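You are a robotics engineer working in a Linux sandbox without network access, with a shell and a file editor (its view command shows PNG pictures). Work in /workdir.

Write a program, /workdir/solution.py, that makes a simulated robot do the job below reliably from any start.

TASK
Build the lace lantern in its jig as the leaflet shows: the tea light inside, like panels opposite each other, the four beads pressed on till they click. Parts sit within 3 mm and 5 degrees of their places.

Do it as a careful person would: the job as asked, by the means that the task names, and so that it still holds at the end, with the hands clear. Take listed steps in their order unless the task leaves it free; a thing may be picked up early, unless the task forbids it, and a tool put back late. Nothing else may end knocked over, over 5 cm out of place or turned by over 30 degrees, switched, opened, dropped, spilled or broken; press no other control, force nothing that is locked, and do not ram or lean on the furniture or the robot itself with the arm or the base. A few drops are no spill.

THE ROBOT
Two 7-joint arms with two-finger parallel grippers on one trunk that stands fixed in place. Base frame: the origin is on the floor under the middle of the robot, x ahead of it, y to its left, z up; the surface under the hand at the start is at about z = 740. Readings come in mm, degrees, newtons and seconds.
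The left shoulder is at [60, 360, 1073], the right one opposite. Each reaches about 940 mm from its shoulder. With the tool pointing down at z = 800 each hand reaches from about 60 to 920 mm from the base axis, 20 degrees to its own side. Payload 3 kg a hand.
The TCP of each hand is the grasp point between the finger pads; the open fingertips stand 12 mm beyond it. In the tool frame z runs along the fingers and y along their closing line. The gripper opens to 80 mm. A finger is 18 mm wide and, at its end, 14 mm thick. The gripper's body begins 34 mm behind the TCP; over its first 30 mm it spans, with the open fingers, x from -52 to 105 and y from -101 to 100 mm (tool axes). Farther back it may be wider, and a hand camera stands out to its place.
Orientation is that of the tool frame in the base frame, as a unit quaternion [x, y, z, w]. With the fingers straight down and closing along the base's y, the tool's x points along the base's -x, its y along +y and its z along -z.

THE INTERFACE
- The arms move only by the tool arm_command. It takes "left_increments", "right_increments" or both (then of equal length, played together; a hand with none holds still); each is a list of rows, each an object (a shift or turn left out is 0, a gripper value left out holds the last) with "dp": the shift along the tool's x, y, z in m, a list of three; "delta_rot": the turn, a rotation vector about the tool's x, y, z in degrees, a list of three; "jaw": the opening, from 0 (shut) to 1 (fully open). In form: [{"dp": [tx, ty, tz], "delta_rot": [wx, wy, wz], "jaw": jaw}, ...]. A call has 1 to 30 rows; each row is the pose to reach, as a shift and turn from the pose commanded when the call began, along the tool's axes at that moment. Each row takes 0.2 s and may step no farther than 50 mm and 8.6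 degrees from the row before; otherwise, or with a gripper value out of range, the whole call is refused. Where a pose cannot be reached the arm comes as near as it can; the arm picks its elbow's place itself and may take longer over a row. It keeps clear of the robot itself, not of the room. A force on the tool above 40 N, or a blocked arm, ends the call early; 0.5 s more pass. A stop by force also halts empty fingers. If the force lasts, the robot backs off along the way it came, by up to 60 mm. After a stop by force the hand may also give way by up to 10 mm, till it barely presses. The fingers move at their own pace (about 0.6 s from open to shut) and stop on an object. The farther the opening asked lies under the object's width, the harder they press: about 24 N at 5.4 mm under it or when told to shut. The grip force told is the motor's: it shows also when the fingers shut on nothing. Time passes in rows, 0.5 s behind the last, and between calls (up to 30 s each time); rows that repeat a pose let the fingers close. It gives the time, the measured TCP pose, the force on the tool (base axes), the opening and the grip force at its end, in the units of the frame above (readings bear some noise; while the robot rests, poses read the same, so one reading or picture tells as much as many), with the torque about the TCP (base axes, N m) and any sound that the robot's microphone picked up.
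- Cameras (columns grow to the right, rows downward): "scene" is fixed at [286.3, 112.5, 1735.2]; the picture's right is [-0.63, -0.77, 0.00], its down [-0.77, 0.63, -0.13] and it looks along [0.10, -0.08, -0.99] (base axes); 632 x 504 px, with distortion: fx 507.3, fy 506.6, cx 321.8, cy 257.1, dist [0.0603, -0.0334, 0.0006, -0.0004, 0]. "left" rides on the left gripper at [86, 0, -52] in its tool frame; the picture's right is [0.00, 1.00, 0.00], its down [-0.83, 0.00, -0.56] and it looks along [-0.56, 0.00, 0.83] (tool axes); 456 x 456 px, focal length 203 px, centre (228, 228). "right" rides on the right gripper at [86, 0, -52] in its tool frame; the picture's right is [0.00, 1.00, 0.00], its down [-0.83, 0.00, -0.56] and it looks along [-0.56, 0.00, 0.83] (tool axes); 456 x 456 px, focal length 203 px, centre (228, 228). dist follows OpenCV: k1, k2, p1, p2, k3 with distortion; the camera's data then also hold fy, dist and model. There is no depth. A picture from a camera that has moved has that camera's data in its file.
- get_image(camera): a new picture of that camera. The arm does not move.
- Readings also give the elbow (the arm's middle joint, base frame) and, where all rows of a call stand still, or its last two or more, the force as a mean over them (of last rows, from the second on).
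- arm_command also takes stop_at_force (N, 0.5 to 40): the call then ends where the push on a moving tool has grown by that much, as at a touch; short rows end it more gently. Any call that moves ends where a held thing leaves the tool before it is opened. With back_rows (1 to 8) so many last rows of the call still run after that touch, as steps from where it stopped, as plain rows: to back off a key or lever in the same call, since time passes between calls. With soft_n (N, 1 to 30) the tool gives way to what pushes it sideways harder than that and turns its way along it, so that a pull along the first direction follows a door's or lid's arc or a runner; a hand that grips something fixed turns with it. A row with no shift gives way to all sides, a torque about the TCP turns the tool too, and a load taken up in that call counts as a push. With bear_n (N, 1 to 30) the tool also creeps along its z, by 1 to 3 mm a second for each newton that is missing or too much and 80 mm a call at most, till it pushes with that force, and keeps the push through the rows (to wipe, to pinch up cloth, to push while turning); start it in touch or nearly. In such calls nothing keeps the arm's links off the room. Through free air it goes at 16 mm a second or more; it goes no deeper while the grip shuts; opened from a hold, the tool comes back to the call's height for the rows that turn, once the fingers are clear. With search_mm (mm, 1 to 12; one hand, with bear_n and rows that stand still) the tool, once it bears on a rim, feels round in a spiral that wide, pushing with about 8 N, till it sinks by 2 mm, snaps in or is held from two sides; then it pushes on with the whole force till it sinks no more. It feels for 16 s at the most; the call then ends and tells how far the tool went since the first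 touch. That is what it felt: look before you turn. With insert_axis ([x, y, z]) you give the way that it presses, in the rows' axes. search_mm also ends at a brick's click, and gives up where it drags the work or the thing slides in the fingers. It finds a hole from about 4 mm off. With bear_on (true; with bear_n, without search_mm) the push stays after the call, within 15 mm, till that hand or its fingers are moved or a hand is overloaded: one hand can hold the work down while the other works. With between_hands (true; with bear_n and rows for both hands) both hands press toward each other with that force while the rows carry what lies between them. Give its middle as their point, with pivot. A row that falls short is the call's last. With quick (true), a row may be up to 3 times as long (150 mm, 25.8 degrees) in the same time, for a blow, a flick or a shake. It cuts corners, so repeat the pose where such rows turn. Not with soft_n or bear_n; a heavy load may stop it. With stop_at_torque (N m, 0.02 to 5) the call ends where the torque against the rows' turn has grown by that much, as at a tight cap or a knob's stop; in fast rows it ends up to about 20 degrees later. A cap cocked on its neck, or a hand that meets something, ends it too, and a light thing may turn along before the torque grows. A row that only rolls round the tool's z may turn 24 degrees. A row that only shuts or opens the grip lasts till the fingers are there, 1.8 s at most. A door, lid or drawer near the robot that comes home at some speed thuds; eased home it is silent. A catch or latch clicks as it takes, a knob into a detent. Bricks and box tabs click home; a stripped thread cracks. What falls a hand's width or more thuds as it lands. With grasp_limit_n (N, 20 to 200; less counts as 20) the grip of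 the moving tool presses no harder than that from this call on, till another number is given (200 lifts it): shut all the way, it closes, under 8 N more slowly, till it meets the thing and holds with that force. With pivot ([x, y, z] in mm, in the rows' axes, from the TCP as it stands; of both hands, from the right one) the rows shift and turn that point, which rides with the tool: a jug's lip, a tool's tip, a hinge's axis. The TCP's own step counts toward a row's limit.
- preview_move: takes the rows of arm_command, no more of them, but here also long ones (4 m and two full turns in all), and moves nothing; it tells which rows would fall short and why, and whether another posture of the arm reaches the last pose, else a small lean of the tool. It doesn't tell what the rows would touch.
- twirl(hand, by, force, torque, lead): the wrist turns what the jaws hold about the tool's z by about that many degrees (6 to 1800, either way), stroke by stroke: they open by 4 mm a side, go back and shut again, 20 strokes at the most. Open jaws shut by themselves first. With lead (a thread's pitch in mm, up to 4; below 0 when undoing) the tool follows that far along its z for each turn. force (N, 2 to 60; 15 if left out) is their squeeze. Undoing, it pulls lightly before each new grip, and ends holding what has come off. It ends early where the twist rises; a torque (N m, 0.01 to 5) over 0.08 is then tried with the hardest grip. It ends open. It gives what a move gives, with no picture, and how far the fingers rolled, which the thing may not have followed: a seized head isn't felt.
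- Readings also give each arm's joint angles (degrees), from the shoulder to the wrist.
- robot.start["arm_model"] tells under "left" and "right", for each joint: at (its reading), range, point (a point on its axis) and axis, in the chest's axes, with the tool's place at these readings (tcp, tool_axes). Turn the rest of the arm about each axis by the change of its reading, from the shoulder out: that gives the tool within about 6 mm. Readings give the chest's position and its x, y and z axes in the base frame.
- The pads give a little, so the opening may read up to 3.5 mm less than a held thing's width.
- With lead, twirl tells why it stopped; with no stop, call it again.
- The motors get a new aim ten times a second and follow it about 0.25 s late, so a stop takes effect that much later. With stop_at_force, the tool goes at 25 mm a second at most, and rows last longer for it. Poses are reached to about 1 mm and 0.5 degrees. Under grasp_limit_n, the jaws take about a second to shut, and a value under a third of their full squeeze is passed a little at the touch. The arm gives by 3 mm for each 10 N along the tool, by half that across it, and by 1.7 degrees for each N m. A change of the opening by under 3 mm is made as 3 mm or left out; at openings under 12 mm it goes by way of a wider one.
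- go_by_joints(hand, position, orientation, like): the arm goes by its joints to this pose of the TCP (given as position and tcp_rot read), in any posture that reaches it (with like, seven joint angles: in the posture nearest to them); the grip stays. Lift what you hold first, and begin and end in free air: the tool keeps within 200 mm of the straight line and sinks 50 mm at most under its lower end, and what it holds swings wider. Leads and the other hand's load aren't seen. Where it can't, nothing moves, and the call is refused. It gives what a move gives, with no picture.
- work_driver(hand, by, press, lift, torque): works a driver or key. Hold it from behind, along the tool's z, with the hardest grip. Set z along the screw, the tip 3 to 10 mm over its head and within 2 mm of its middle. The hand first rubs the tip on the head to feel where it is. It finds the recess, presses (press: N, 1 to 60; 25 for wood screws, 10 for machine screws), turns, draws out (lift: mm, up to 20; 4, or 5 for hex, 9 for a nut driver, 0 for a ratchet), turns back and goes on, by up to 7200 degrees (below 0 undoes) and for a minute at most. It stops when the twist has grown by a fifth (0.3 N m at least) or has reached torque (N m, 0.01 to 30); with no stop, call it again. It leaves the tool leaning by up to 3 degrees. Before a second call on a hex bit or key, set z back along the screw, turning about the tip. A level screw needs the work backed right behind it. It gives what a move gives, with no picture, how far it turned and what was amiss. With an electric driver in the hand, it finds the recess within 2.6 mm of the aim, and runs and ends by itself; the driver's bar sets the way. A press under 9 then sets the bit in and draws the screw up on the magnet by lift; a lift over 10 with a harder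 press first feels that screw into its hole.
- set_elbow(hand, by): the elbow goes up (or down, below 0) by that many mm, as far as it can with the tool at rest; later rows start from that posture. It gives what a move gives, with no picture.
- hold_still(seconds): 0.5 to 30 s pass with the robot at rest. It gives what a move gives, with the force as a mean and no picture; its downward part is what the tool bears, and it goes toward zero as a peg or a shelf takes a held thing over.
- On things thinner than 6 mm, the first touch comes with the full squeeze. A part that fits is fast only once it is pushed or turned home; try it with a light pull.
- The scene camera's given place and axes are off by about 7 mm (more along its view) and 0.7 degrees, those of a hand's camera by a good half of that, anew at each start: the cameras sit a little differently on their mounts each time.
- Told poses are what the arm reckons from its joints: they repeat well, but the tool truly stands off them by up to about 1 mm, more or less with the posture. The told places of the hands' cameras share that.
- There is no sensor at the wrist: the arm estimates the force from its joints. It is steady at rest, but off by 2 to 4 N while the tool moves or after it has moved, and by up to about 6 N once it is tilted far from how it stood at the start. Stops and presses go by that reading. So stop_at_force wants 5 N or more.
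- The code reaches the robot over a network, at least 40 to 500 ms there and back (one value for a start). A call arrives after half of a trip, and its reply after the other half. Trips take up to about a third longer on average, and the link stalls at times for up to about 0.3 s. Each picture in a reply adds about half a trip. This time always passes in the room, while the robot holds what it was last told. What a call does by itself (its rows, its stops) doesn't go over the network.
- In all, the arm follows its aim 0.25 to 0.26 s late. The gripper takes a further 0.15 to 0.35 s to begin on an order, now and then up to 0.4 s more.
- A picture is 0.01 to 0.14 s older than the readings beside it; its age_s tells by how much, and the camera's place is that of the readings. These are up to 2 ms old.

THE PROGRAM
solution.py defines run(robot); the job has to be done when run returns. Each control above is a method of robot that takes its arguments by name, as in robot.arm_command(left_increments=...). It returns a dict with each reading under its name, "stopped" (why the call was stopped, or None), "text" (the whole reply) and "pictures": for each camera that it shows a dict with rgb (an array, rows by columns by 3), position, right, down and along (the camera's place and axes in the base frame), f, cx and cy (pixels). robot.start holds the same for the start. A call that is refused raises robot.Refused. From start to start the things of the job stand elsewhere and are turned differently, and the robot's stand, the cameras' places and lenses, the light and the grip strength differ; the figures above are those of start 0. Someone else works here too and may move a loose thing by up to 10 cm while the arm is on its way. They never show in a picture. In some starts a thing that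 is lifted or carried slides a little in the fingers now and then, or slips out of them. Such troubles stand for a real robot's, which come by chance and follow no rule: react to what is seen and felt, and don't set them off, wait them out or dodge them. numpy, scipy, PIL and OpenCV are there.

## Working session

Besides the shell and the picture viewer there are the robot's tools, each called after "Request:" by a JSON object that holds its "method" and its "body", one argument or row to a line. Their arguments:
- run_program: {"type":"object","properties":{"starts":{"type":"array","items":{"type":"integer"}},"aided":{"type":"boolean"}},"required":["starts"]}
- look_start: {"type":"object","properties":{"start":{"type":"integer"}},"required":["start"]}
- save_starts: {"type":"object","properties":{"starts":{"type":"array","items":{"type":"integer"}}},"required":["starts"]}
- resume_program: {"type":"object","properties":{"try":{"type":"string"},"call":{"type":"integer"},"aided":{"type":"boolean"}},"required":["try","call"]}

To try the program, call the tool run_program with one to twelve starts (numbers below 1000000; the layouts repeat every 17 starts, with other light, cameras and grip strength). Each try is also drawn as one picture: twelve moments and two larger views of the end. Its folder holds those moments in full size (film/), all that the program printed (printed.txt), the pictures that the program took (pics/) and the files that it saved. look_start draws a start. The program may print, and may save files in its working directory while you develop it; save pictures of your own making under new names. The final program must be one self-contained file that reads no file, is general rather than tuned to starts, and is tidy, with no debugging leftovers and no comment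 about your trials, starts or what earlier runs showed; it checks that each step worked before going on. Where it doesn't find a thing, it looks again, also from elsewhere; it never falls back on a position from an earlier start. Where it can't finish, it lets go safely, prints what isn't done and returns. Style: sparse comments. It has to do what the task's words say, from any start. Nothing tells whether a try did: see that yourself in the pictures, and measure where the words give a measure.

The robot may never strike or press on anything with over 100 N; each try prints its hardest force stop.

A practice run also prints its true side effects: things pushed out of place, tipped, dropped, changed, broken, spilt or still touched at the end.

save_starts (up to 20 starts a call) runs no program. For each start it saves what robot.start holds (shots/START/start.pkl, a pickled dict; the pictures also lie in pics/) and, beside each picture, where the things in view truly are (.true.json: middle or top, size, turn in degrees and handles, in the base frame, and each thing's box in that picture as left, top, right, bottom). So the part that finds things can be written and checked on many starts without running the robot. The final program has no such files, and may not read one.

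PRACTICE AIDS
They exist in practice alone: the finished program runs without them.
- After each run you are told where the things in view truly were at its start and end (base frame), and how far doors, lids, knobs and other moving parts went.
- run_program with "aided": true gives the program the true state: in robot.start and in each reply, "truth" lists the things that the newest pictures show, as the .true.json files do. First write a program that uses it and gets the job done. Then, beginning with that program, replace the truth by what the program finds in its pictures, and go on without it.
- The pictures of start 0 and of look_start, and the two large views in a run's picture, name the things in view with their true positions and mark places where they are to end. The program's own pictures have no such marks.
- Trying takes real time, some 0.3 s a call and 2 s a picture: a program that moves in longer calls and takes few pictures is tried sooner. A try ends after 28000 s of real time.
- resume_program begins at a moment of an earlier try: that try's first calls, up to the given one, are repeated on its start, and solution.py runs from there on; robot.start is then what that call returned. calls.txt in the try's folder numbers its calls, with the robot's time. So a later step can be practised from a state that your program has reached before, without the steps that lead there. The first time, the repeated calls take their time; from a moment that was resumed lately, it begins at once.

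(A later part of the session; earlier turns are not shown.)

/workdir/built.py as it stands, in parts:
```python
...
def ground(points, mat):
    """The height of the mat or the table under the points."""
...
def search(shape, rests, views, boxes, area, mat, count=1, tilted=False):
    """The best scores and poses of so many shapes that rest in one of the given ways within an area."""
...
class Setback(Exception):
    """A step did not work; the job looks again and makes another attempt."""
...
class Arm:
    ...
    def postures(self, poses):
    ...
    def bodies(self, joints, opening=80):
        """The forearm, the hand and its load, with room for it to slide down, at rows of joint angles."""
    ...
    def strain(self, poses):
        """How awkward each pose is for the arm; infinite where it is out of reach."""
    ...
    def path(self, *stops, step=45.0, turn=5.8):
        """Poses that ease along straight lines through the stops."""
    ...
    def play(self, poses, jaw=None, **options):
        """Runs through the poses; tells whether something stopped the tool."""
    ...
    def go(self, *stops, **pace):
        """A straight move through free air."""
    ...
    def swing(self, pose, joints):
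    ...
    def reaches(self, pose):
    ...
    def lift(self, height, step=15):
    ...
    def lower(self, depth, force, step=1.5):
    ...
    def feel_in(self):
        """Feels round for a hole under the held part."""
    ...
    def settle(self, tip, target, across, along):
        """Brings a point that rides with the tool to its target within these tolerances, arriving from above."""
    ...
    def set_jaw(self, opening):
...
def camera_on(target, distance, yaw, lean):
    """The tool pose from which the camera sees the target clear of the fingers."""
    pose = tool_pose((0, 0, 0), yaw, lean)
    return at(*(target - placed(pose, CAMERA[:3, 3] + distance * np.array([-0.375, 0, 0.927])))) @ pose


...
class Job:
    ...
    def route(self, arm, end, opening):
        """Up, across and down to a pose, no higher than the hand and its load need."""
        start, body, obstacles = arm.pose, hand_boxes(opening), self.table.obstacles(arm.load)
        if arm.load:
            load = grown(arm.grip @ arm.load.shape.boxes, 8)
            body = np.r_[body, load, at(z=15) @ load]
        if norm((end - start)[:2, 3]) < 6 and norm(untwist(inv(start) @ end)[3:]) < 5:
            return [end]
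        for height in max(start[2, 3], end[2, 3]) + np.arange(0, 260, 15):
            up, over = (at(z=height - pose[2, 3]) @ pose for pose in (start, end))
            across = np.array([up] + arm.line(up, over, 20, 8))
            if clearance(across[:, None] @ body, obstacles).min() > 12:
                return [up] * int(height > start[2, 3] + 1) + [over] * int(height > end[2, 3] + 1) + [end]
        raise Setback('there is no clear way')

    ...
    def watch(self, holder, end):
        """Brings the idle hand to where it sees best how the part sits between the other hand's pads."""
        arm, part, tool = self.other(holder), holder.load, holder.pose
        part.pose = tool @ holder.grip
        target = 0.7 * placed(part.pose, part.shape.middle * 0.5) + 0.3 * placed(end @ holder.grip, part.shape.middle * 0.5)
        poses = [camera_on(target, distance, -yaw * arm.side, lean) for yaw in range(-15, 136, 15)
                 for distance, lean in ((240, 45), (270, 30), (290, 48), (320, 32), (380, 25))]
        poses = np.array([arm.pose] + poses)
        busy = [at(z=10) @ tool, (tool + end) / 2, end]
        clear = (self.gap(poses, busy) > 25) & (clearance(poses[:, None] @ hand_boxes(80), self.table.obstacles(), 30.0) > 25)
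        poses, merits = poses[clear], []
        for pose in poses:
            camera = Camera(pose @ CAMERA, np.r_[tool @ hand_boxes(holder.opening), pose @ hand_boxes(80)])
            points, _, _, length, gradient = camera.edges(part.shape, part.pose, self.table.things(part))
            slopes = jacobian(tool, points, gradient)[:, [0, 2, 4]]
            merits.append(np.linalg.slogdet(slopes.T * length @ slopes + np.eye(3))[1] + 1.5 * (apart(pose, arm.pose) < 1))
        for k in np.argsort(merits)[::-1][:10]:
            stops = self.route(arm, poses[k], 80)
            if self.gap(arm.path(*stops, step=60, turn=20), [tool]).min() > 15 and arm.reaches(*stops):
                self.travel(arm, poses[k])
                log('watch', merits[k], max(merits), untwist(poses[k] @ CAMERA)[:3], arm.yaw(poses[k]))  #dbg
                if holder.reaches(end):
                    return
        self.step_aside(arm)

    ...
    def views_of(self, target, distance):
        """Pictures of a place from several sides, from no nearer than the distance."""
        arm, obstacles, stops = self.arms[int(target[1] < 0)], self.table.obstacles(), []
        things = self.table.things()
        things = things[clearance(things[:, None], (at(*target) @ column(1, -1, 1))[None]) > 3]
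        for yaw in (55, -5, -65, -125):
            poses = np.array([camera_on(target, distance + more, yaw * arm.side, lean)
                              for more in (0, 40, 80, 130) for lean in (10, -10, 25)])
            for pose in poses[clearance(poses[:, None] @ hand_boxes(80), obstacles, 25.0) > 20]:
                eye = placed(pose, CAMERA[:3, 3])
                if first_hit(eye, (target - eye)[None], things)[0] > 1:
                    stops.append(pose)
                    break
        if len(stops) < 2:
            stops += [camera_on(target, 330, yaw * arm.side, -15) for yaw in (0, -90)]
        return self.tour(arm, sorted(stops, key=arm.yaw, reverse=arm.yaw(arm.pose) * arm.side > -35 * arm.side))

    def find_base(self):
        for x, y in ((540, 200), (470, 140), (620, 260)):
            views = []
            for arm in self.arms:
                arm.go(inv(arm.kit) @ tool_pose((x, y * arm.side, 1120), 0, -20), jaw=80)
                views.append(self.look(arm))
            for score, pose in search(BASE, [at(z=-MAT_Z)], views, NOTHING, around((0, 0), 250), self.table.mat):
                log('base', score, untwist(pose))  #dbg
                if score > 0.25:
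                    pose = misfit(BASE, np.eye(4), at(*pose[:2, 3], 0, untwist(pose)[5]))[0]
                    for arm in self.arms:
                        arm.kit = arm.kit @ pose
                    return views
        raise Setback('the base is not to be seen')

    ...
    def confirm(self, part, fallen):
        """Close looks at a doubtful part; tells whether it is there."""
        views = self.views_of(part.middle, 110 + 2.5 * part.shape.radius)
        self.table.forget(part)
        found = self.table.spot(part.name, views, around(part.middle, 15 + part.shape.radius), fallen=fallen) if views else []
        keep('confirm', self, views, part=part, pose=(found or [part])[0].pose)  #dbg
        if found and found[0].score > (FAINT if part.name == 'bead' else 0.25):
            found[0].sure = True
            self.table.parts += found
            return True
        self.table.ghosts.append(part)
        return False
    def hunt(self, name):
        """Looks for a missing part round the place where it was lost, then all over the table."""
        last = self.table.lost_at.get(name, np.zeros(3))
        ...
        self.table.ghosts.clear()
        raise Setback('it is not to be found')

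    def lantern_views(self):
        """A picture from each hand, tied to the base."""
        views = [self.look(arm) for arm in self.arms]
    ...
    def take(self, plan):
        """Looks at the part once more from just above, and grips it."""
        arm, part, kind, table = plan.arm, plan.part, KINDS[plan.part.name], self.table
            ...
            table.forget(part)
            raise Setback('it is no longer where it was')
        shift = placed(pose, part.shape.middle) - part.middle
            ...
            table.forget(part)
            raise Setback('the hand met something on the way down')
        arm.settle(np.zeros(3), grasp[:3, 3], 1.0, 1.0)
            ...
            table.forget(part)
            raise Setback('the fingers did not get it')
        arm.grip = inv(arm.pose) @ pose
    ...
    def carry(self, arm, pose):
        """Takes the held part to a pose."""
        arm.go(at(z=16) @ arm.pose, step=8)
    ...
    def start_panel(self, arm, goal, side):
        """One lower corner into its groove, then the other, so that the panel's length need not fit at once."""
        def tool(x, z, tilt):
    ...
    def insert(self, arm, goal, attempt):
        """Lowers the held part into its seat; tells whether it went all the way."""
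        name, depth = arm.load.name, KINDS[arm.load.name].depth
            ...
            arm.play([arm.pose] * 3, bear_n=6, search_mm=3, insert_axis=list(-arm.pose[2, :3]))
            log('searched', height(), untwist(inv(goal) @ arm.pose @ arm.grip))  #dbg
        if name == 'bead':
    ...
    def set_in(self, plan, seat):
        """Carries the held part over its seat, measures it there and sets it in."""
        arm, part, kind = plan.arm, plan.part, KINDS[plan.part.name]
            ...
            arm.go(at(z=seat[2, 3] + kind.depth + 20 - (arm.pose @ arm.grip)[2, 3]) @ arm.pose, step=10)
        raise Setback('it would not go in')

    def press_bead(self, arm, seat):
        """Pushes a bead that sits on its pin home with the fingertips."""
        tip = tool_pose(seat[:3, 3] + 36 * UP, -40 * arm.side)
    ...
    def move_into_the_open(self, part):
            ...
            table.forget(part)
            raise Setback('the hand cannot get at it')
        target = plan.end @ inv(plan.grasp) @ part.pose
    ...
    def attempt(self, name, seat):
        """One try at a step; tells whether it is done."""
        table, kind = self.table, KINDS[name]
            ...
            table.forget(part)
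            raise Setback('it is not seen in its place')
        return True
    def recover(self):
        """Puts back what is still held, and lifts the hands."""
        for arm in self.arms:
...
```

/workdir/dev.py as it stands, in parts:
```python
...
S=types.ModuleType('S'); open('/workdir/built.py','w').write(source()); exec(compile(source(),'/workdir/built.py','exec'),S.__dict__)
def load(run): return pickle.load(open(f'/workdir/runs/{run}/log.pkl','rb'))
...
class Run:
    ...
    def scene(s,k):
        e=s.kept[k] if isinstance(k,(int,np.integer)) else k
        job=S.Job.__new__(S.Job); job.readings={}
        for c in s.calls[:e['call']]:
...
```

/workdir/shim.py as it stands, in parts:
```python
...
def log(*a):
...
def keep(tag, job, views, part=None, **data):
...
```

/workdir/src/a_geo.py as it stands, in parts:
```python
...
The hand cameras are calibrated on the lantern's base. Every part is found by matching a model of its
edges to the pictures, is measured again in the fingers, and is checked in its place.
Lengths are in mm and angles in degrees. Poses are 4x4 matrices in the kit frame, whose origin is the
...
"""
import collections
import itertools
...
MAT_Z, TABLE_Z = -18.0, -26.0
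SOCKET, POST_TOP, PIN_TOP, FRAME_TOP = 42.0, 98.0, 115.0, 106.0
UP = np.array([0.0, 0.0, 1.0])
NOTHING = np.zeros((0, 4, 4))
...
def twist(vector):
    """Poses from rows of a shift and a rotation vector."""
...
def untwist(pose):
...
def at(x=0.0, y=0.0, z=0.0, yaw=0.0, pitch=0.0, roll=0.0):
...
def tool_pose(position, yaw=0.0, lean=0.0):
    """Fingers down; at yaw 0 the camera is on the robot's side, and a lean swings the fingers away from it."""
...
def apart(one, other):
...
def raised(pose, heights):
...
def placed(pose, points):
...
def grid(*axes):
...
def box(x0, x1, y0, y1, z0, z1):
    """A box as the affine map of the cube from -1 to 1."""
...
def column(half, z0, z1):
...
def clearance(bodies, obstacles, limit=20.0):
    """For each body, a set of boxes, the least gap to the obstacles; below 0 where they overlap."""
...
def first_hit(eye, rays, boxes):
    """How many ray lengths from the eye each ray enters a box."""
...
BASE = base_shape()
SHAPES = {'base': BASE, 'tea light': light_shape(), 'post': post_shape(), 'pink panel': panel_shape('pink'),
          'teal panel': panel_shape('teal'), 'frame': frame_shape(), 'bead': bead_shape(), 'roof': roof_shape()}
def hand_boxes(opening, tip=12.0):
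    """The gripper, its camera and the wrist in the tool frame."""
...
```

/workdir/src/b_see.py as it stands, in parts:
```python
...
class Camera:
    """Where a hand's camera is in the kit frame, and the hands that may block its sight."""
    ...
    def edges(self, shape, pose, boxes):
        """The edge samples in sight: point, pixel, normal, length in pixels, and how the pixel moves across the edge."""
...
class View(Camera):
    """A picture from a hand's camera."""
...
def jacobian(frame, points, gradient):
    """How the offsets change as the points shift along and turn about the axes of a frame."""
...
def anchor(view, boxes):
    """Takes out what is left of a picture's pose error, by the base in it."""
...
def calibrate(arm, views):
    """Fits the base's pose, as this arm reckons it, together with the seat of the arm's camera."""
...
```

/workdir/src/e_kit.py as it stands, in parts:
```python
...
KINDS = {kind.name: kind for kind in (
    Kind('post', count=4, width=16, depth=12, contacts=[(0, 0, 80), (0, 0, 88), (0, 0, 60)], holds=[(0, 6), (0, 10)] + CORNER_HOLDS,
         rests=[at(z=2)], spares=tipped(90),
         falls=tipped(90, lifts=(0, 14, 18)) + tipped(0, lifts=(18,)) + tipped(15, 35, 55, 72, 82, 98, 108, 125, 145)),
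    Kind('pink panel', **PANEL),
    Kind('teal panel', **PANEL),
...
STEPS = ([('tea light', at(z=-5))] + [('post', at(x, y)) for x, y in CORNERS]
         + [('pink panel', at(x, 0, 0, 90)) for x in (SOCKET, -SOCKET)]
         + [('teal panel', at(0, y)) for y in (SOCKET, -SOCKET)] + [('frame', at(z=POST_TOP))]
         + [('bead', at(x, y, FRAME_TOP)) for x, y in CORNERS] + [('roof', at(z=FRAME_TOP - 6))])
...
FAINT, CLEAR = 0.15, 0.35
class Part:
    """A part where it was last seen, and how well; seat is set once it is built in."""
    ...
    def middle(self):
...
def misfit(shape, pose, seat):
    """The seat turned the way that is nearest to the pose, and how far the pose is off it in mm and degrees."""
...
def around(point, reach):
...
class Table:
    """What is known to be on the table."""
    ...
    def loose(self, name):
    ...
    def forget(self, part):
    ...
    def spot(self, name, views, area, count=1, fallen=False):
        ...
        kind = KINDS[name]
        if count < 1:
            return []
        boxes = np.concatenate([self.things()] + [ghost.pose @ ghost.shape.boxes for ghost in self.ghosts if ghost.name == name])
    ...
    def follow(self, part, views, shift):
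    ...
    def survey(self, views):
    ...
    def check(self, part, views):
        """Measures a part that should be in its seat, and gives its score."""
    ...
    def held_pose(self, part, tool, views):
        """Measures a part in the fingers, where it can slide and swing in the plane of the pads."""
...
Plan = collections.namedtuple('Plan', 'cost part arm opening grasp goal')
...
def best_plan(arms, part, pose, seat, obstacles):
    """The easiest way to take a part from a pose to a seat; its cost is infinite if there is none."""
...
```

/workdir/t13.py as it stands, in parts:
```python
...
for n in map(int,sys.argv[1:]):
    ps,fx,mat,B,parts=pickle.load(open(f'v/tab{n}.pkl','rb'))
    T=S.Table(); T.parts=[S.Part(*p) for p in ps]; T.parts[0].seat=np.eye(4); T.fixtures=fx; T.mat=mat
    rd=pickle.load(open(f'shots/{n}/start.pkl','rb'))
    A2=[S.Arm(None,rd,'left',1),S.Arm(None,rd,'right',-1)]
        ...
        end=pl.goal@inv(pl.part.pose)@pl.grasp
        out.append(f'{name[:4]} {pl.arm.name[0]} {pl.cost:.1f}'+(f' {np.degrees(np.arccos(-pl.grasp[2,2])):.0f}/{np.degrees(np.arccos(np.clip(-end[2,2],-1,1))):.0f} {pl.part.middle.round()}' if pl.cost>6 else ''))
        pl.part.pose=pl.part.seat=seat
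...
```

```bash
cd /workdir; export OMP_NUM_THREADS=1 OPENBLAS_NUM_THREADS=1
cat >> src/e_kit.py <<'E'


def plan_into_the_open(arms, table, part, seat):
    """The easiest way to put an awkwardly placed part down where there is room round it."""
    obstacles, things = table.obstacles(part), table.things(part)
    spots = grid(np.arange(-150, 80, 20), np.arange(-300, 301, 20), [MAT_Z])
    spots = spots[(ground(1.1 * spots, table.mat) == MAT_Z) & (norm((spots - part.middle)[:, :2], axis=1) > 40)]
    gaps = clearance((twist(np.c_[spots, 0 * spots]) @ column(1, 0, 150))[:, None], things[things[:, 2, 3] > MAT_Z], 100.0)
    spot = spots[np.argmax(gaps - norm(spots - (-150, 0, 0), axis=1) / 8)]
    options = [(np.inf, Plan(np.inf, part, *[None] * 4))]
    for rest in KINDS[part.name].spares:
        for yaw in range(0, 360, 45 if rest[2, 2] < 0.99 else 360):
            target = at(*spot, yaw) @ at(*-placed(rest, part.shape.middle)[:2]) @ rest
            plan = best_plan(arms, part, part.pose, target, obstacles)
            if np.isfinite(plan.cost):
                options.append((plan.cost + best_plan(arms, part, target, seat, obstacles).cost, plan))
    return min(options, key=lambda option: option[0])[1]
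E
cat > src/f_job.py <<'E'


# The job

CAMERA = np.array([[0, -0.829, -0.559, 86], [1, 0, 0, 0], [0, -0.559, 0.829, -52], [0, 0, 0, 1]])


def camera_on(target, distance, yaw, lean):
    """The tool pose from which the camera sees the target clear of the fingers."""
    pose = tool_pose((0, 0, 0), yaw, lean)
    return at(*(target - placed(pose, CAMERA[:3, 3] + distance * np.array([-0.375, 0, 0.927])))) @ pose


class Job:
    def __init__(self, robot):
        self.robot, self.readings = robot, dict(robot.start)
        self.arms = [Arm(robot, self.readings, 'left', 1), Arm(robot, self.readings, 'right', -1)]
        self.table = Table()
        self.upset, self.unfound = False, set()

    def other(self, arm):
        return self.arms[arm is self.arms[0]]

    def look(self, arm):
        picture = self.robot.get_image(camera=arm.name)['pictures'][arm.name]
        return View(picture, arm, [(each, each.told @ hand_boxes(each.opening)) for each in self.arms])

    # Moving

    def route(self, arm, end, opening):
        """The lowest poses over the tool and over the end between which the arm can swing by its joints."""
        start, idle = arm.pose, self.other(arm)
        obstacles = np.r_[self.table.obstacles(arm.load), idle.bodies(idle.joints[None], idle.opening)[0]]
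        heights = min(start[2, 3], end[2, 3]) + np.arange(0, 340, 20)
        ups, overs = (raised(pose, np.maximum(heights - pose[2, 3], 0)) for pose in (start, end))
        firsts = np.where(heights[:, None] > start[2, 3], arm.postures(ups), arm.joints)
        for up, over, first, last in zip(ups, overs, firsts, arm.postures(overs)):
            if np.isfinite(first + last).all():
                sweep = np.linspace(first, last, 12 + int(np.abs(first - last).max() / 4))
                if clearance(arm.bodies(sweep, opening), obstacles).min() > 15:
                    return up, over, last
        raise Setback('there is no clear way')

    def move(self, arm, end, opening=80):
        """Straight up, across by the joints and straight down; an empty hand takes the opening on the way."""
        opening = arm.opening if arm.load else opening
        if apart(end, arm.pose) < 3 and abs(opening - arm.opening) < 4:
            return
        up, over, joints = self.route(arm, end, max(opening, arm.opening))
        if apart(up, arm.pose) > 3:
            arm.go(up, step=30)
        arm.swing(over, joints)
        if not arm.load and abs(opening - arm.opening) > 3:
            arm.set_jaw(opening)
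        if apart(end, arm.pose) > 3:
            arm.go(end, step=30)

    def step_aside(self, arm):
        self.move(arm, tool_pose((-40, 330 * arm.side, 320), -20 * arm.side))

    def travel(self, arm, end, opening=80):
        self.step_aside(self.other(arm))
        self.move(arm, end, opening)

    def watch(self, holder, end):
        """Brings the idle hand to where it sees best how the part sits between the other hand's pads."""
        arm, part, tool = self.other(holder), holder.load, holder.pose
        part.pose = tool @ holder.grip
        target = 0.7 * placed(part.pose, part.shape.middle * 0.5) + 0.3 * placed(end @ holder.grip, part.shape.middle * 0.5)
        poses = np.array([camera_on(target, distance, -yaw * arm.side, lean) for yaw in range(-15, 136, 15)
                          for distance, lean in ((240, 45), (270, 30), (290, 48), (320, 32), (380, 25))])
        poses = poses[np.isfinite(arm.strain(poses))]
        busy = holder.bodies(np.linspace(holder.joints, np.nan_to_num(holder.postures(end[None])[0]), 3), 50)
        obstacles = np.r_[self.table.obstacles(part), busy.reshape(-1, 4, 4)]
        poses, merits = poses[clearance(arm.bodies(arm.postures(poses)), obstacles, 30.0) > 25], []
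        for pose in poses:
            camera = Camera(pose @ CAMERA, np.r_[tool @ hand_boxes(holder.opening), pose @ hand_boxes(80)])
            points, _, _, length, gradient = camera.edges(part.shape, part.pose, self.table.things(part))
            slopes = jacobian(tool, points, gradient)[:, [0, 2, 4]]
            merits.append(np.linalg.slogdet(slopes.T * length @ slopes + np.eye(3))[1])
        for k in np.argsort(merits - arm.strain(poses) / 10)[::-1][:8]:
            with contextlib.suppress(Setback):
                self.move(arm, poses[k])
                log('watch', merits[k], max(merits), untwist(poses[k] @ CAMERA)[:3], arm.joints.round())  #dbg
                if holder.reaches(end):
                    return
        self.step_aside(arm)

    # Looking round

    def tour(self, arm, stops):
        """Pictures from those of the poses that the arm gets to."""
        views = []
        for pose in stops:
            with contextlib.suppress(Setback):
                self.travel(arm, pose)
                views.append(self.look(arm))
        if len(views) < len(stops): log('tour', len(views), len(stops))  #dbg
        return views

    def views_of(self, target, distance):
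        """Pictures of a place from several sides, from no nearer than the distance."""
        arm, obstacles, stops = self.arms[int(target[1] < 0)], self.table.obstacles(), []
        things = self.table.things()
        things = things[clearance(things[:, None], (at(*target) @ column(1, -1, 1))[None]) > 3]
        for yaw in (55, -5, -65, -125):
            poses = np.array([camera_on(target, distance + more, yaw * arm.side, lean)
                              for more in (0, 40, 80, 130) for lean in (10, -10, 25)])
            poses = poses[np.isfinite(arm.strain(poses)) & (clearance(poses[:, None] @ hand_boxes(80), obstacles, 25.0) > 20)]
            eyes = (poses @ CAMERA)[:, :3, 3]
            stops += [pose for pose, eye in zip(poses, eyes) if first_hit(eye, (target - eye)[None], things)[0] > 1][:1]
        if len(stops) < 2:
            stops += [camera_on(target, 330, yaw * arm.side, -15) for yaw in (0, -90)]
        return self.tour(arm, stops)

    def find_base(self):
        for x, y in ((540, 200), (470, 140), (620, 260)):
            views = []
            for arm in self.arms:
                pose = inv(arm.kit) @ tool_pose((x, y * arm.side, 1120), 0, -20)
                arm.go(at(z=(pose - arm.pose)[2, 3]) @ arm.pose)
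                arm.swing(pose, arm.postures(pose[None])[0])
                views.append(self.look(arm))
            for score, pose in search(BASE, [at(z=-MAT_Z)], views, NOTHING, around((0, 0), 250), self.table.mat):
                log('base', score, untwist(pose))  #dbg
                if score > 0.25:
                    pose = misfit(BASE, np.eye(4), at(*pose[:2, 3], 0, untwist(pose)[5]))[0]
                    for arm in self.arms:
                        arm.kit = arm.kit @ pose
                    return views
        raise Setback('the base is not to be seen')

    def prepare(self):
        """Finds the base, calibrates each hand's camera on it and surveys the table."""
        self.table = Table()
        views = self.find_base()
        unknown = [box(-250, 150, -400, 400, MAT_Z, 115), box(150, 400, -400, 400, MAT_Z, 60), box(240, 400, -400, 400, 60, 240)]
        self.table.fixtures += unknown
        for arm in self.arms:
            stops = [tool_pose((30, y * arm.side, 230), 0, -20) for y in (230, 90)]
            stops += [camera_on(np.zeros(3), 240, yaw * arm.side, lean) for yaw, lean in ((65, -5), (0, 20), (-70, -5))]
            stops += [camera_on(80 * UP, 300, -50 * arm.side, 30)]
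            views += self.tour(arm, stops)
            calibrate(arm, [view for view in views if view.arm is arm])
            log('cal', arm.name, untwist(arm.kit), untwist(arm.mount), [norm(v.own_error[:3, 3]).round(2) for v in views if v.arm is arm])  #dbg
        del self.table.fixtures[-len(unknown):]
        self.table.survey(views)
        keep('survey', self, views)  #dbg
        return True

    def confirm(self, part, fallen):
        """Close looks at a doubtful part; tells whether it is there."""
        views = self.views_of(part.middle, 110 + 2.5 * part.shape.radius)
        self.table.forget(part)
        found = self.table.spot(part.name, views, around(part.middle, 15 + part.shape.radius), fallen=fallen)
        keep('confirm', self, views, part=part, pose=(found or [part])[0].pose)  #dbg
        if found and found[0].score > (FAINT if part.name == 'bead' else 0.25):
            found[0].sure = True
            self.table.parts += found
            return True
        self.table.ghosts.append(part)
        return False

    def hunt(self, name):
        """Looks for a missing part round the place where it was lost, then all over the table."""
        last = self.table.lost_at.get(name, np.zeros(3))
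        places = sorted(grid([-120, 80], [-270, -90, 90, 270]), key=lambda place: norm(place - last[:2]))
        for x, y in [np.clip(last[:2], (-160, -330), (100, 330))] + places:
            views = self.views_of(np.array([x, y, 10]), 260)
            keep('hunt', self, views)  #dbg
            for part in self.table.spot(name, views, around((x, y), 140), 2, fallen=True):
                self.table.parts.append(part)
                if self.confirm(part, True):
                    return True
        self.table.ghosts.clear()
        return False

    def take_stock(self):
        """Makes sure of doubtful parts and looks for missing ones, since they may lie in the way."""
        for part in [part for part in self.table.parts if not part.sure]:
            self.confirm(part, part.pose[2, 2] < 0.99 and part.name != 'bead')
        for name, kind in KINDS.items():
            while name not in self.unfound and sum(part.name == name for part in self.table.parts) < kind.count:
                if not self.hunt(name):
                    self.unfound.add(name)

    def lantern_views(self):
        """A picture from each hand, tied to the base."""
        views = [self.look(arm) for arm in self.arms]
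        for view in views:
            anchor(view, self.table.things(self.table.base))
        return views

    # Taking a part

    def take(self, plan):
        """Looks at the part once more from just above, and grips it."""
        arm, part, kind, table = plan.arm, plan.part, KINDS[plan.part.name], self.table
        log('plan', part.name, arm.name, plan.cost, plan.opening, part.middle, 'grip', untwist(inv(part.pose) @ plan.grasp)[:3], 'lean', np.degrees(np.arccos(-0.9999999 * np.array([plan.grasp[2, 2], (plan.goal @ inv(part.pose) @ plan.grasp)[2, 2]]))))  #dbg
        arm.mishaps.append(plan.grasp)
        self.travel(arm, at(z=40) @ plan.grasp, plan.opening)
        views = [self.look(arm)]
        score, pose = table.follow(part, views, 1.5)
        rest = at(*-part.pose[:2, 3], -ground(part.middle, table.mat)) @ part.pose
        nearby = search(part.shape, [rest], views, table.things(part), around(part.middle, 40 + part.shape.radius), table.mat)
        log('hover', part.score, score, untwist(pose @ inv(part.pose) @ at(*part.middle)) - np.r_[part.middle, 0, 0, 0], 'nearby', *[(s, (p - part.pose)[:3, 3]) for s, p in nearby])  #dbg
        keep('hover', self, views, part=part, pose=pose)  #dbg
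        if score < 0.4 * min(part.score, 0.6) or any(other > score + 0.15 and misfit(part.shape, there, pose)[1] > 4 for other, there in nearby):
            table.forget(part)
            raise Setback('it is no longer where it was')
        shift = placed(pose, part.shape.middle) - part.middle
        pose = at(*np.clip(shift[:2], -4, 4)) @ part.pose if part.shape.round or pose[2, 2] < 0.99 else pose
        grasp, part.pose = pose @ inv(part.pose) @ plan.grasp, pose
        arm.go(at(z=40) @ grasp)
        part.sure = False
        if arm.play(arm.path(grasp, step=6), stop_at_force=8) and arm.pose[2, 3] > grasp[2, 3] + 2:
            raise Setback('the hand met something on the way down')
        arm.settle(np.zeros(3), grasp[:3, 3], 1.0, 1.0)
        arm.set_jaw(0)
        log('grip', arm.opening, untwist(inv(grasp) @ arm.pose))  #dbg
        if not max(kind.width - 4, 0.5) < arm.opening < kind.width + 2.5:
            arm.set_jaw(plan.opening)
            raise Setback('the fingers did not get it')
        arm.grip = inv(arm.pose) @ pose
        arm.grip[1, 3] = (inv(grasp) @ pose)[1, 3]
        arm.load, arm.origin, part.sure = part, pose, True
        arm.mishaps.pop()

    def carry(self, arm, pose):
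        """Takes the held part to a pose."""
        arm.lift(16, 8)
        self.travel(arm, pose @ inv(arm.grip))

    def release(self, arm, opening):
        arm.load.pose = arm.pose @ arm.grip
        arm.set_jaw(opening)
        arm.lift(45)

    def put_down(self, arm, pose):
        """Sets the held part down outside the lantern."""
        part = arm.load
        self.carry(arm, at(z=40) @ pose)
        arm.lower(44, 6)
        if part.name == 'post' and (arm.pose @ arm.grip - pose)[2, 3] > 6:
            arm.feel_in()
        self.release(arm, KINDS[part.name].opening)
        part.sure = False

    def move_into_the_open(self, part, seat):
        """Tells whether the hand could get at the part."""
        plan = plan_into_the_open(self.arms, self.table, part, seat)
        log('into the open', part.name, part.middle, plan.cost)  #dbg
        if np.isfinite(plan.cost):
            self.take(plan)
            self.put_down(plan.arm, plan.goal)
        return np.isfinite(plan.cost)

    def clear_the_way(self):
        """Moves what the lantern would hem in once it stands."""
        self.take_stock()
        table = self.table
        for name, seat in (next(step for step in STEPS if step[0] == name) for name in ('bead', 'roof')):
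            earlier = [step for step in STEPS if step[0] not in ('bead', 'roof')]
            lantern = np.concatenate([pose @ SHAPES[each].boxes for each, pose in earlier])
            for part in table.loose(name):
                rest = table.obstacles(part, *[other for other in table.parts if other.name in dict(earlier)])
                now, later = (best_plan(self.arms, part, part.pose, seat, boxes).cost for boxes in (rest, np.r_[rest, lantern]))
                if later >= now + 3:
                    self.move_into_the_open(part, seat)
        return True

    # Setting it in

    def measure(self, arm):
        part, tool = arm.load, arm.pose
        part.pose = tool @ arm.grip
        views = self.lantern_views()
        part.pose = self.table.held_pose(part, tool, views)
        keep('measure', self, views, part=part, pose=part.pose, tool=tool, grip=arm.grip)  #dbg
        arm.grip = inv(tool) @ part.pose
        return views

    def start_panel(self, arm, goal, side):
        """One lower corner into its groove, then the other, so that the panel's length need not fit at once."""
        def tool(x, z, tilt):
            return goal @ at(side * (37.5 + x), 0, POST_TOP + z, 0, side * tilt) @ at(-side * 37.5) @ inv(arm.grip)
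        start, corner = tool(-1.2, 2.5, 3.5), placed(arm.grip, [side * 15, 0, 0])
        arm.go(at(z=2) @ start, start)
        arm.settle(corner, placed(start, corner), 0.4, 1.0)
        stops = [tool(-1.2, -2, 3.5), tool(1, -2.5, 3.5), tool(1, -8, 3.5), tool(0, -14, 0)]
        return not arm.play(arm.path(*stops, step=1.6, turn=0.9), stop_at_force=5)

    def insert(self, arm, goal, attempt):
        """Lowers the held part into its seat; tells whether it went all the way."""
        name, depth = arm.load.name, KINDS[arm.load.name].depth

        def height():
            return (arm.pose @ arm.grip)[2, 3] - goal[2, 3]
        arm.snapped = False
        if 'panel' in name:
            if not self.start_panel(arm, goal, np.sign(goal[:3, 0] @ arm.pose[:3, 0]) * (-1) ** attempt):
                log('no start', height())  #dbg
                return False
            arm.lower(height() - 5, 10, 4)
            arm.lower(min(height(), 8) + 4, 7)
        else:
            arm.go(at(z=depth + 3) @ goal @ inv(arm.grip))
            arm.settle(arm.grip[:3, 3], goal[:3, 3] + (depth + 3) * UP, 0.4, 1.0)
            arm.lower(height() + 5, 6)
        log('height', height())  #dbg
        if name == 'post' and height() > 6:
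            arm.feel_in()
            log('searched', height(), untwist(inv(goal) @ arm.pose @ arm.grip))  #dbg
        if name == 'bead':
            for force in (20, 30):
                if height() < 5 and not arm.snapped:
                    arm.lower(0.4 * force + 2, force)
                    log('pressed', height(), arm.snapped)  #dbg
            return height() < 3
        return height() < min(depth / 2, 4)

    def set_in(self, arm, seat):
        """Carries the held part over its seat, measures it there and sets it in."""
        part, kind = arm.load, KINDS[arm.load.name]
        self.carry(arm, at(z=kind.depth + 32) @ seat)
        self.watch(arm, seat @ inv(arm.grip))
        for attempt in range(6):
            self.measure(arm)
            seat = misfit(part.shape, part.pose, seat)[0]
            arm.go(at(z=kind.depth + 7) @ seat @ inv(arm.grip))
            goal = self.table.goal(part, seat, self.measure(arm))
            aside = 0.45 * min(attempt, 3) * (attempt > 1) * np.array([np.cos(2.4 * attempt), np.sin(2.4 * attempt)])
            if self.insert(arm, at(*aside) @ goal, attempt):
                return
            arm.lift(seat[2, 3] + kind.depth + 20 - (arm.pose @ arm.grip)[2, 3], 10)
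        arm.mishaps.append(seat @ inv(arm.grip))
        raise Setback('it would not go in')

    def press_bead(self, arm, seat):
        """Pushes a bead that sits on its pin home with the fingertips."""
        tip = tool_pose(seat[:3, 3] + 36 * UP, -40 * arm.side)
        self.travel(arm, at(z=20) @ tip, 0)
        arm.go(tip, step=8)
        for force in (20, 32):
            if not arm.snapped:
                arm.lower(0.4 * force + 5, force)
        arm.lift(45)

    def fit_part(self, name, seat):
        """One try at a step; tells whether it is done."""
        table, kind = self.table, KINDS[name]
        self.unfound.discard(name)
        self.take_stock()
        if not table.loose(name):
            raise Setback('it is not to be found')
        plan = min((best_plan(self.arms, part, part.pose, seat, table.obstacles(part)) for part in table.loose(name)),
                   key=lambda plan: plan.cost)
        arm, part = plan.arm, plan.part
        if plan.cost > 14 and self.move_into_the_open(part, seat):
            return False
        if np.isinf(plan.cost):
            part.sure = False
            raise Setback('the hand cannot get at it')
        self.take(plan)
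        self.set_in(arm, plan.goal)
        self.release(arm, kind.opening)
        part.seat = plan.goal
        if name == 'bead' and not arm.snapped:
            self.press_bead(arm, seat)
        views = self.lantern_views()
        score = table.check(part, views)
        log('placed', score)  #dbg
        keep('placed', self, views, part=part, pose=part.pose)  #dbg
        if score < 0.1:
            table.forget(part)
            raise Setback('it is not seen in its place')
        return True

    def recover(self):
        """Puts back what is still held, and lifts the hands."""
        for arm in self.arms:
            if arm.load and arm.dropped:
                arm.load.pose = arm.pose @ arm.grip
                self.table.forget(arm.load)
                self.table.ghosts.clear()
                arm.load = None
            if arm.load:
                self.put_down(arm, arm.origin)
            elif arm.pose[2, 3] < 150:
                arm.lift(50)
        self.upset = False

    def persist(self, title, step, *arguments):
        """Tries a step until it is done; tells whether it is."""
        log('==', title, self.readings['time_s'])  #dbg
        for _ in range(10):
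            try:
                if self.upset:
                    self.recover()
                if step(*arguments):
                    return True
            except Setback as setback:
                log('SETBACK', title, setback)  #dbg
                print(f'{title}: {setback}')
                self.upset = True
        return False

    def withdraw(self):
        for arm in self.arms:
            self.step_aside(arm)
        return True

    def build(self):
        steps = [(name, self.fit_part, name, seat) for name, seat in STEPS]
        steps[:1] = [('survey', self.prepare), steps[0], ('making room', self.clear_the_way)]
        while steps and self.persist(*steps[0]):
            del steps[0]
        self.persist('clearing the hands', self.withdraw)
        print('Not done: ' + ', '.join(step[0] for step in steps) if steps else 'The lantern is built.')


def run(robot):
    Job(robot).build()
E
sed -i 's/^import collections$/import collections\nimport contextlib/' src/a_geo.py
python3 - <<'E'
p='src/e_kit.py'; s=open(p).read()
s=s.replace("        if count < 1:\n            return []","        if count < 1 or not views:\n            return []")
open(p,'w').write(s)
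p='dev.py'; s=open(p).read()
s=s.replace("job.readings={}","job.readings=pickle.load(open('/workdir/shots/0/start.pkl','rb'))")
open(p,'w').write(s)
E
cat > t14.py <<'E'
from dev import *
from numpy.linalg import inv,norm
S.log=lambda *a: print(*a)
for n in map(int,sys.argv[1:]):
    ps,fx,mat,B,parts=pickle.load(open(f'v/tab{n}.pkl','rb'))
    class Rb: start=pickle.load(open(f'shots/{n}/start.pkl','rb'))
    J=S.Job(Rb); T=J.table; T.parts=[S.Part(*p) for p in ps]; T.parts[0].seat=np.eye(4); T.fixtures=fx; T.mat=mat
    for p in T.parts:
        if p.name=='tea light': p.pose=p.seat=S.STEPS[0][1]
    for a in J.arms: a.kit=S.at(*B)
    J.take_stock=lambda:None
    def take(pl): pl.arm.load=pl.part; J.pl=pl
    def put(arm,pose): 
        pl=J.pl; end=pl.goal@inv(pl.part.pose)@pl.grasp; print('  ->',S.untwist(pose),np.degrees(np.arccos(-.999999*pl.grasp[2,2])),np.degrees(np.arccos(-.999999*end[2,2]))); arm.load.pose=pose; arm.load=None
    J.take=take; J.put_down=put; t=time.time(); J.clear_the_way(); out=[round(time.time()-t)]
    for name,seat in S.STEPS[1:]:
        pl=min([S.best_plan(J.arms,p,p.pose,seat,T.obstacles(p)) for p in T.loose(name)],key=lambda p:p.cost)
        end=pl.goal@inv(pl.part.pose)@pl.grasp
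        if pl.cost>4: out.append(f'{name[:4]} {pl.arm.name[0]} {pl.cost:.1f}'+(f' {np.degrees(np.arccos(-pl.grasp[2,2])):.0f}/{np.degrees(np.arccos(np.clip(-end[2,2],-1,1))):.0f} {pl.part.middle.round()}' if pl.cost>6 else ''))
        pl.part.pose=pl.part.seat=seat
    print(n,*out,sep='|',flush=True)
E
python3 build.py; (python3 t14.py 1 2 4 > o1.txt 2>&1 &); (python3 t14.py 5 6 10 8 > o2.txt 2>&1 &)
```

```text
1492 lines
```

Request:
{"method": "run_program", "body": {
  "starts": [0]
}}

```text
start 0: the program ran to its end; ended at 868 s after 511 calls; force stops 0; side effects: none; picture: runs/016_start0/film.png
truly, at the start (base frame, mm): lantern post middle [564.0, 115.0, 813.0], turned -90.0 degrees; lantern post middle [564.0, 175.0, 813.0], turned -90.0 degrees; lantern post middle [504.0, 115.0, 813.0], turned -90.0 degrees; lantern post middle [504.0, 175.0, 813.0], turned -90.0 degrees; pink lace panel middle [579.0, -175.0, 796.0], turned -90.0 degrees; pink lace panel middle [475.0, -175.0, 796.0], turned -90.0 degrees; teal lace panel middle [527.0, -175.0, 796.0], turned -90.0 degrees; teal lace panel middle [423.0, -175.0, 796.0], turned -90.0 degrees; battery tea light middle [388.0, -24.0, 767.0], turned 102.0 degrees; lantern top frame middle [394.0, 215.0, 760.0], turned -90.0 degrees; lantern roof middle [548.0, -306.0, 771.0], turned 118.0 degrees; pearl end bead middle [623.0, 61.0, 749.0], turned 47.0 degrees; pearl end bead middle [455.0, 134.0, 757.0], turned -22.0 degrees; pearl end bead middle [342.0, 110.0, 757.0], turned -60.0 degrees; pearl end bead middle [337.0, -244.0, 757.0], turned 175.0 degrees; lantern leaflet middle [781.0, -99.0, 873.0], turned -93.0 degrees
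truly, at the end (base frame, mm): lantern post middle [547.0, 27.0, 817.0], turned -90.0 degrees; lantern post middle [547.0, -57.0, 817.0], turned -90.0 degrees; lantern post middle [463.0, 27.0, 817.0], turned -90.0 degrees; lantern post middle [463.0, -58.0, 817.0], turned -90.0 degrees; pink lace panel middle [547.0, -16.0, 814.0], turned -90.0 degrees; pink lace panel middle [463.0, -16.0, 814.0], turned -90.0 degrees; teal lace panel middle [506.0, 27.0, 814.0], turned 180.0 degrees; teal lace panel middle [505.0, -58.0, 814.0], turned -180.0 degrees; lantern top frame middle [505.0, -15.0, 868.0], turned -90.0 degrees; lantern roof middle [506.0, -14.0, 888.0], turned 180.0 degrees; pearl end bead middle [464.0, 26.0, 882.0], turned -133.0 degrees; pearl end bead middle [463.0, -58.0, 882.0], turned -82.0 degrees; pearl end bead middle [547.0, -57.0, 882.0], turned -74.0 degrees; pearl end bead middle [547.0, 27.0, 881.0], turned 98.0 degrees
bead: there is no clear way
bead: there is no clear way
bead: there is no clear way
bead: there is no clear way
bead: there is no clear way
The lantern is built.
```

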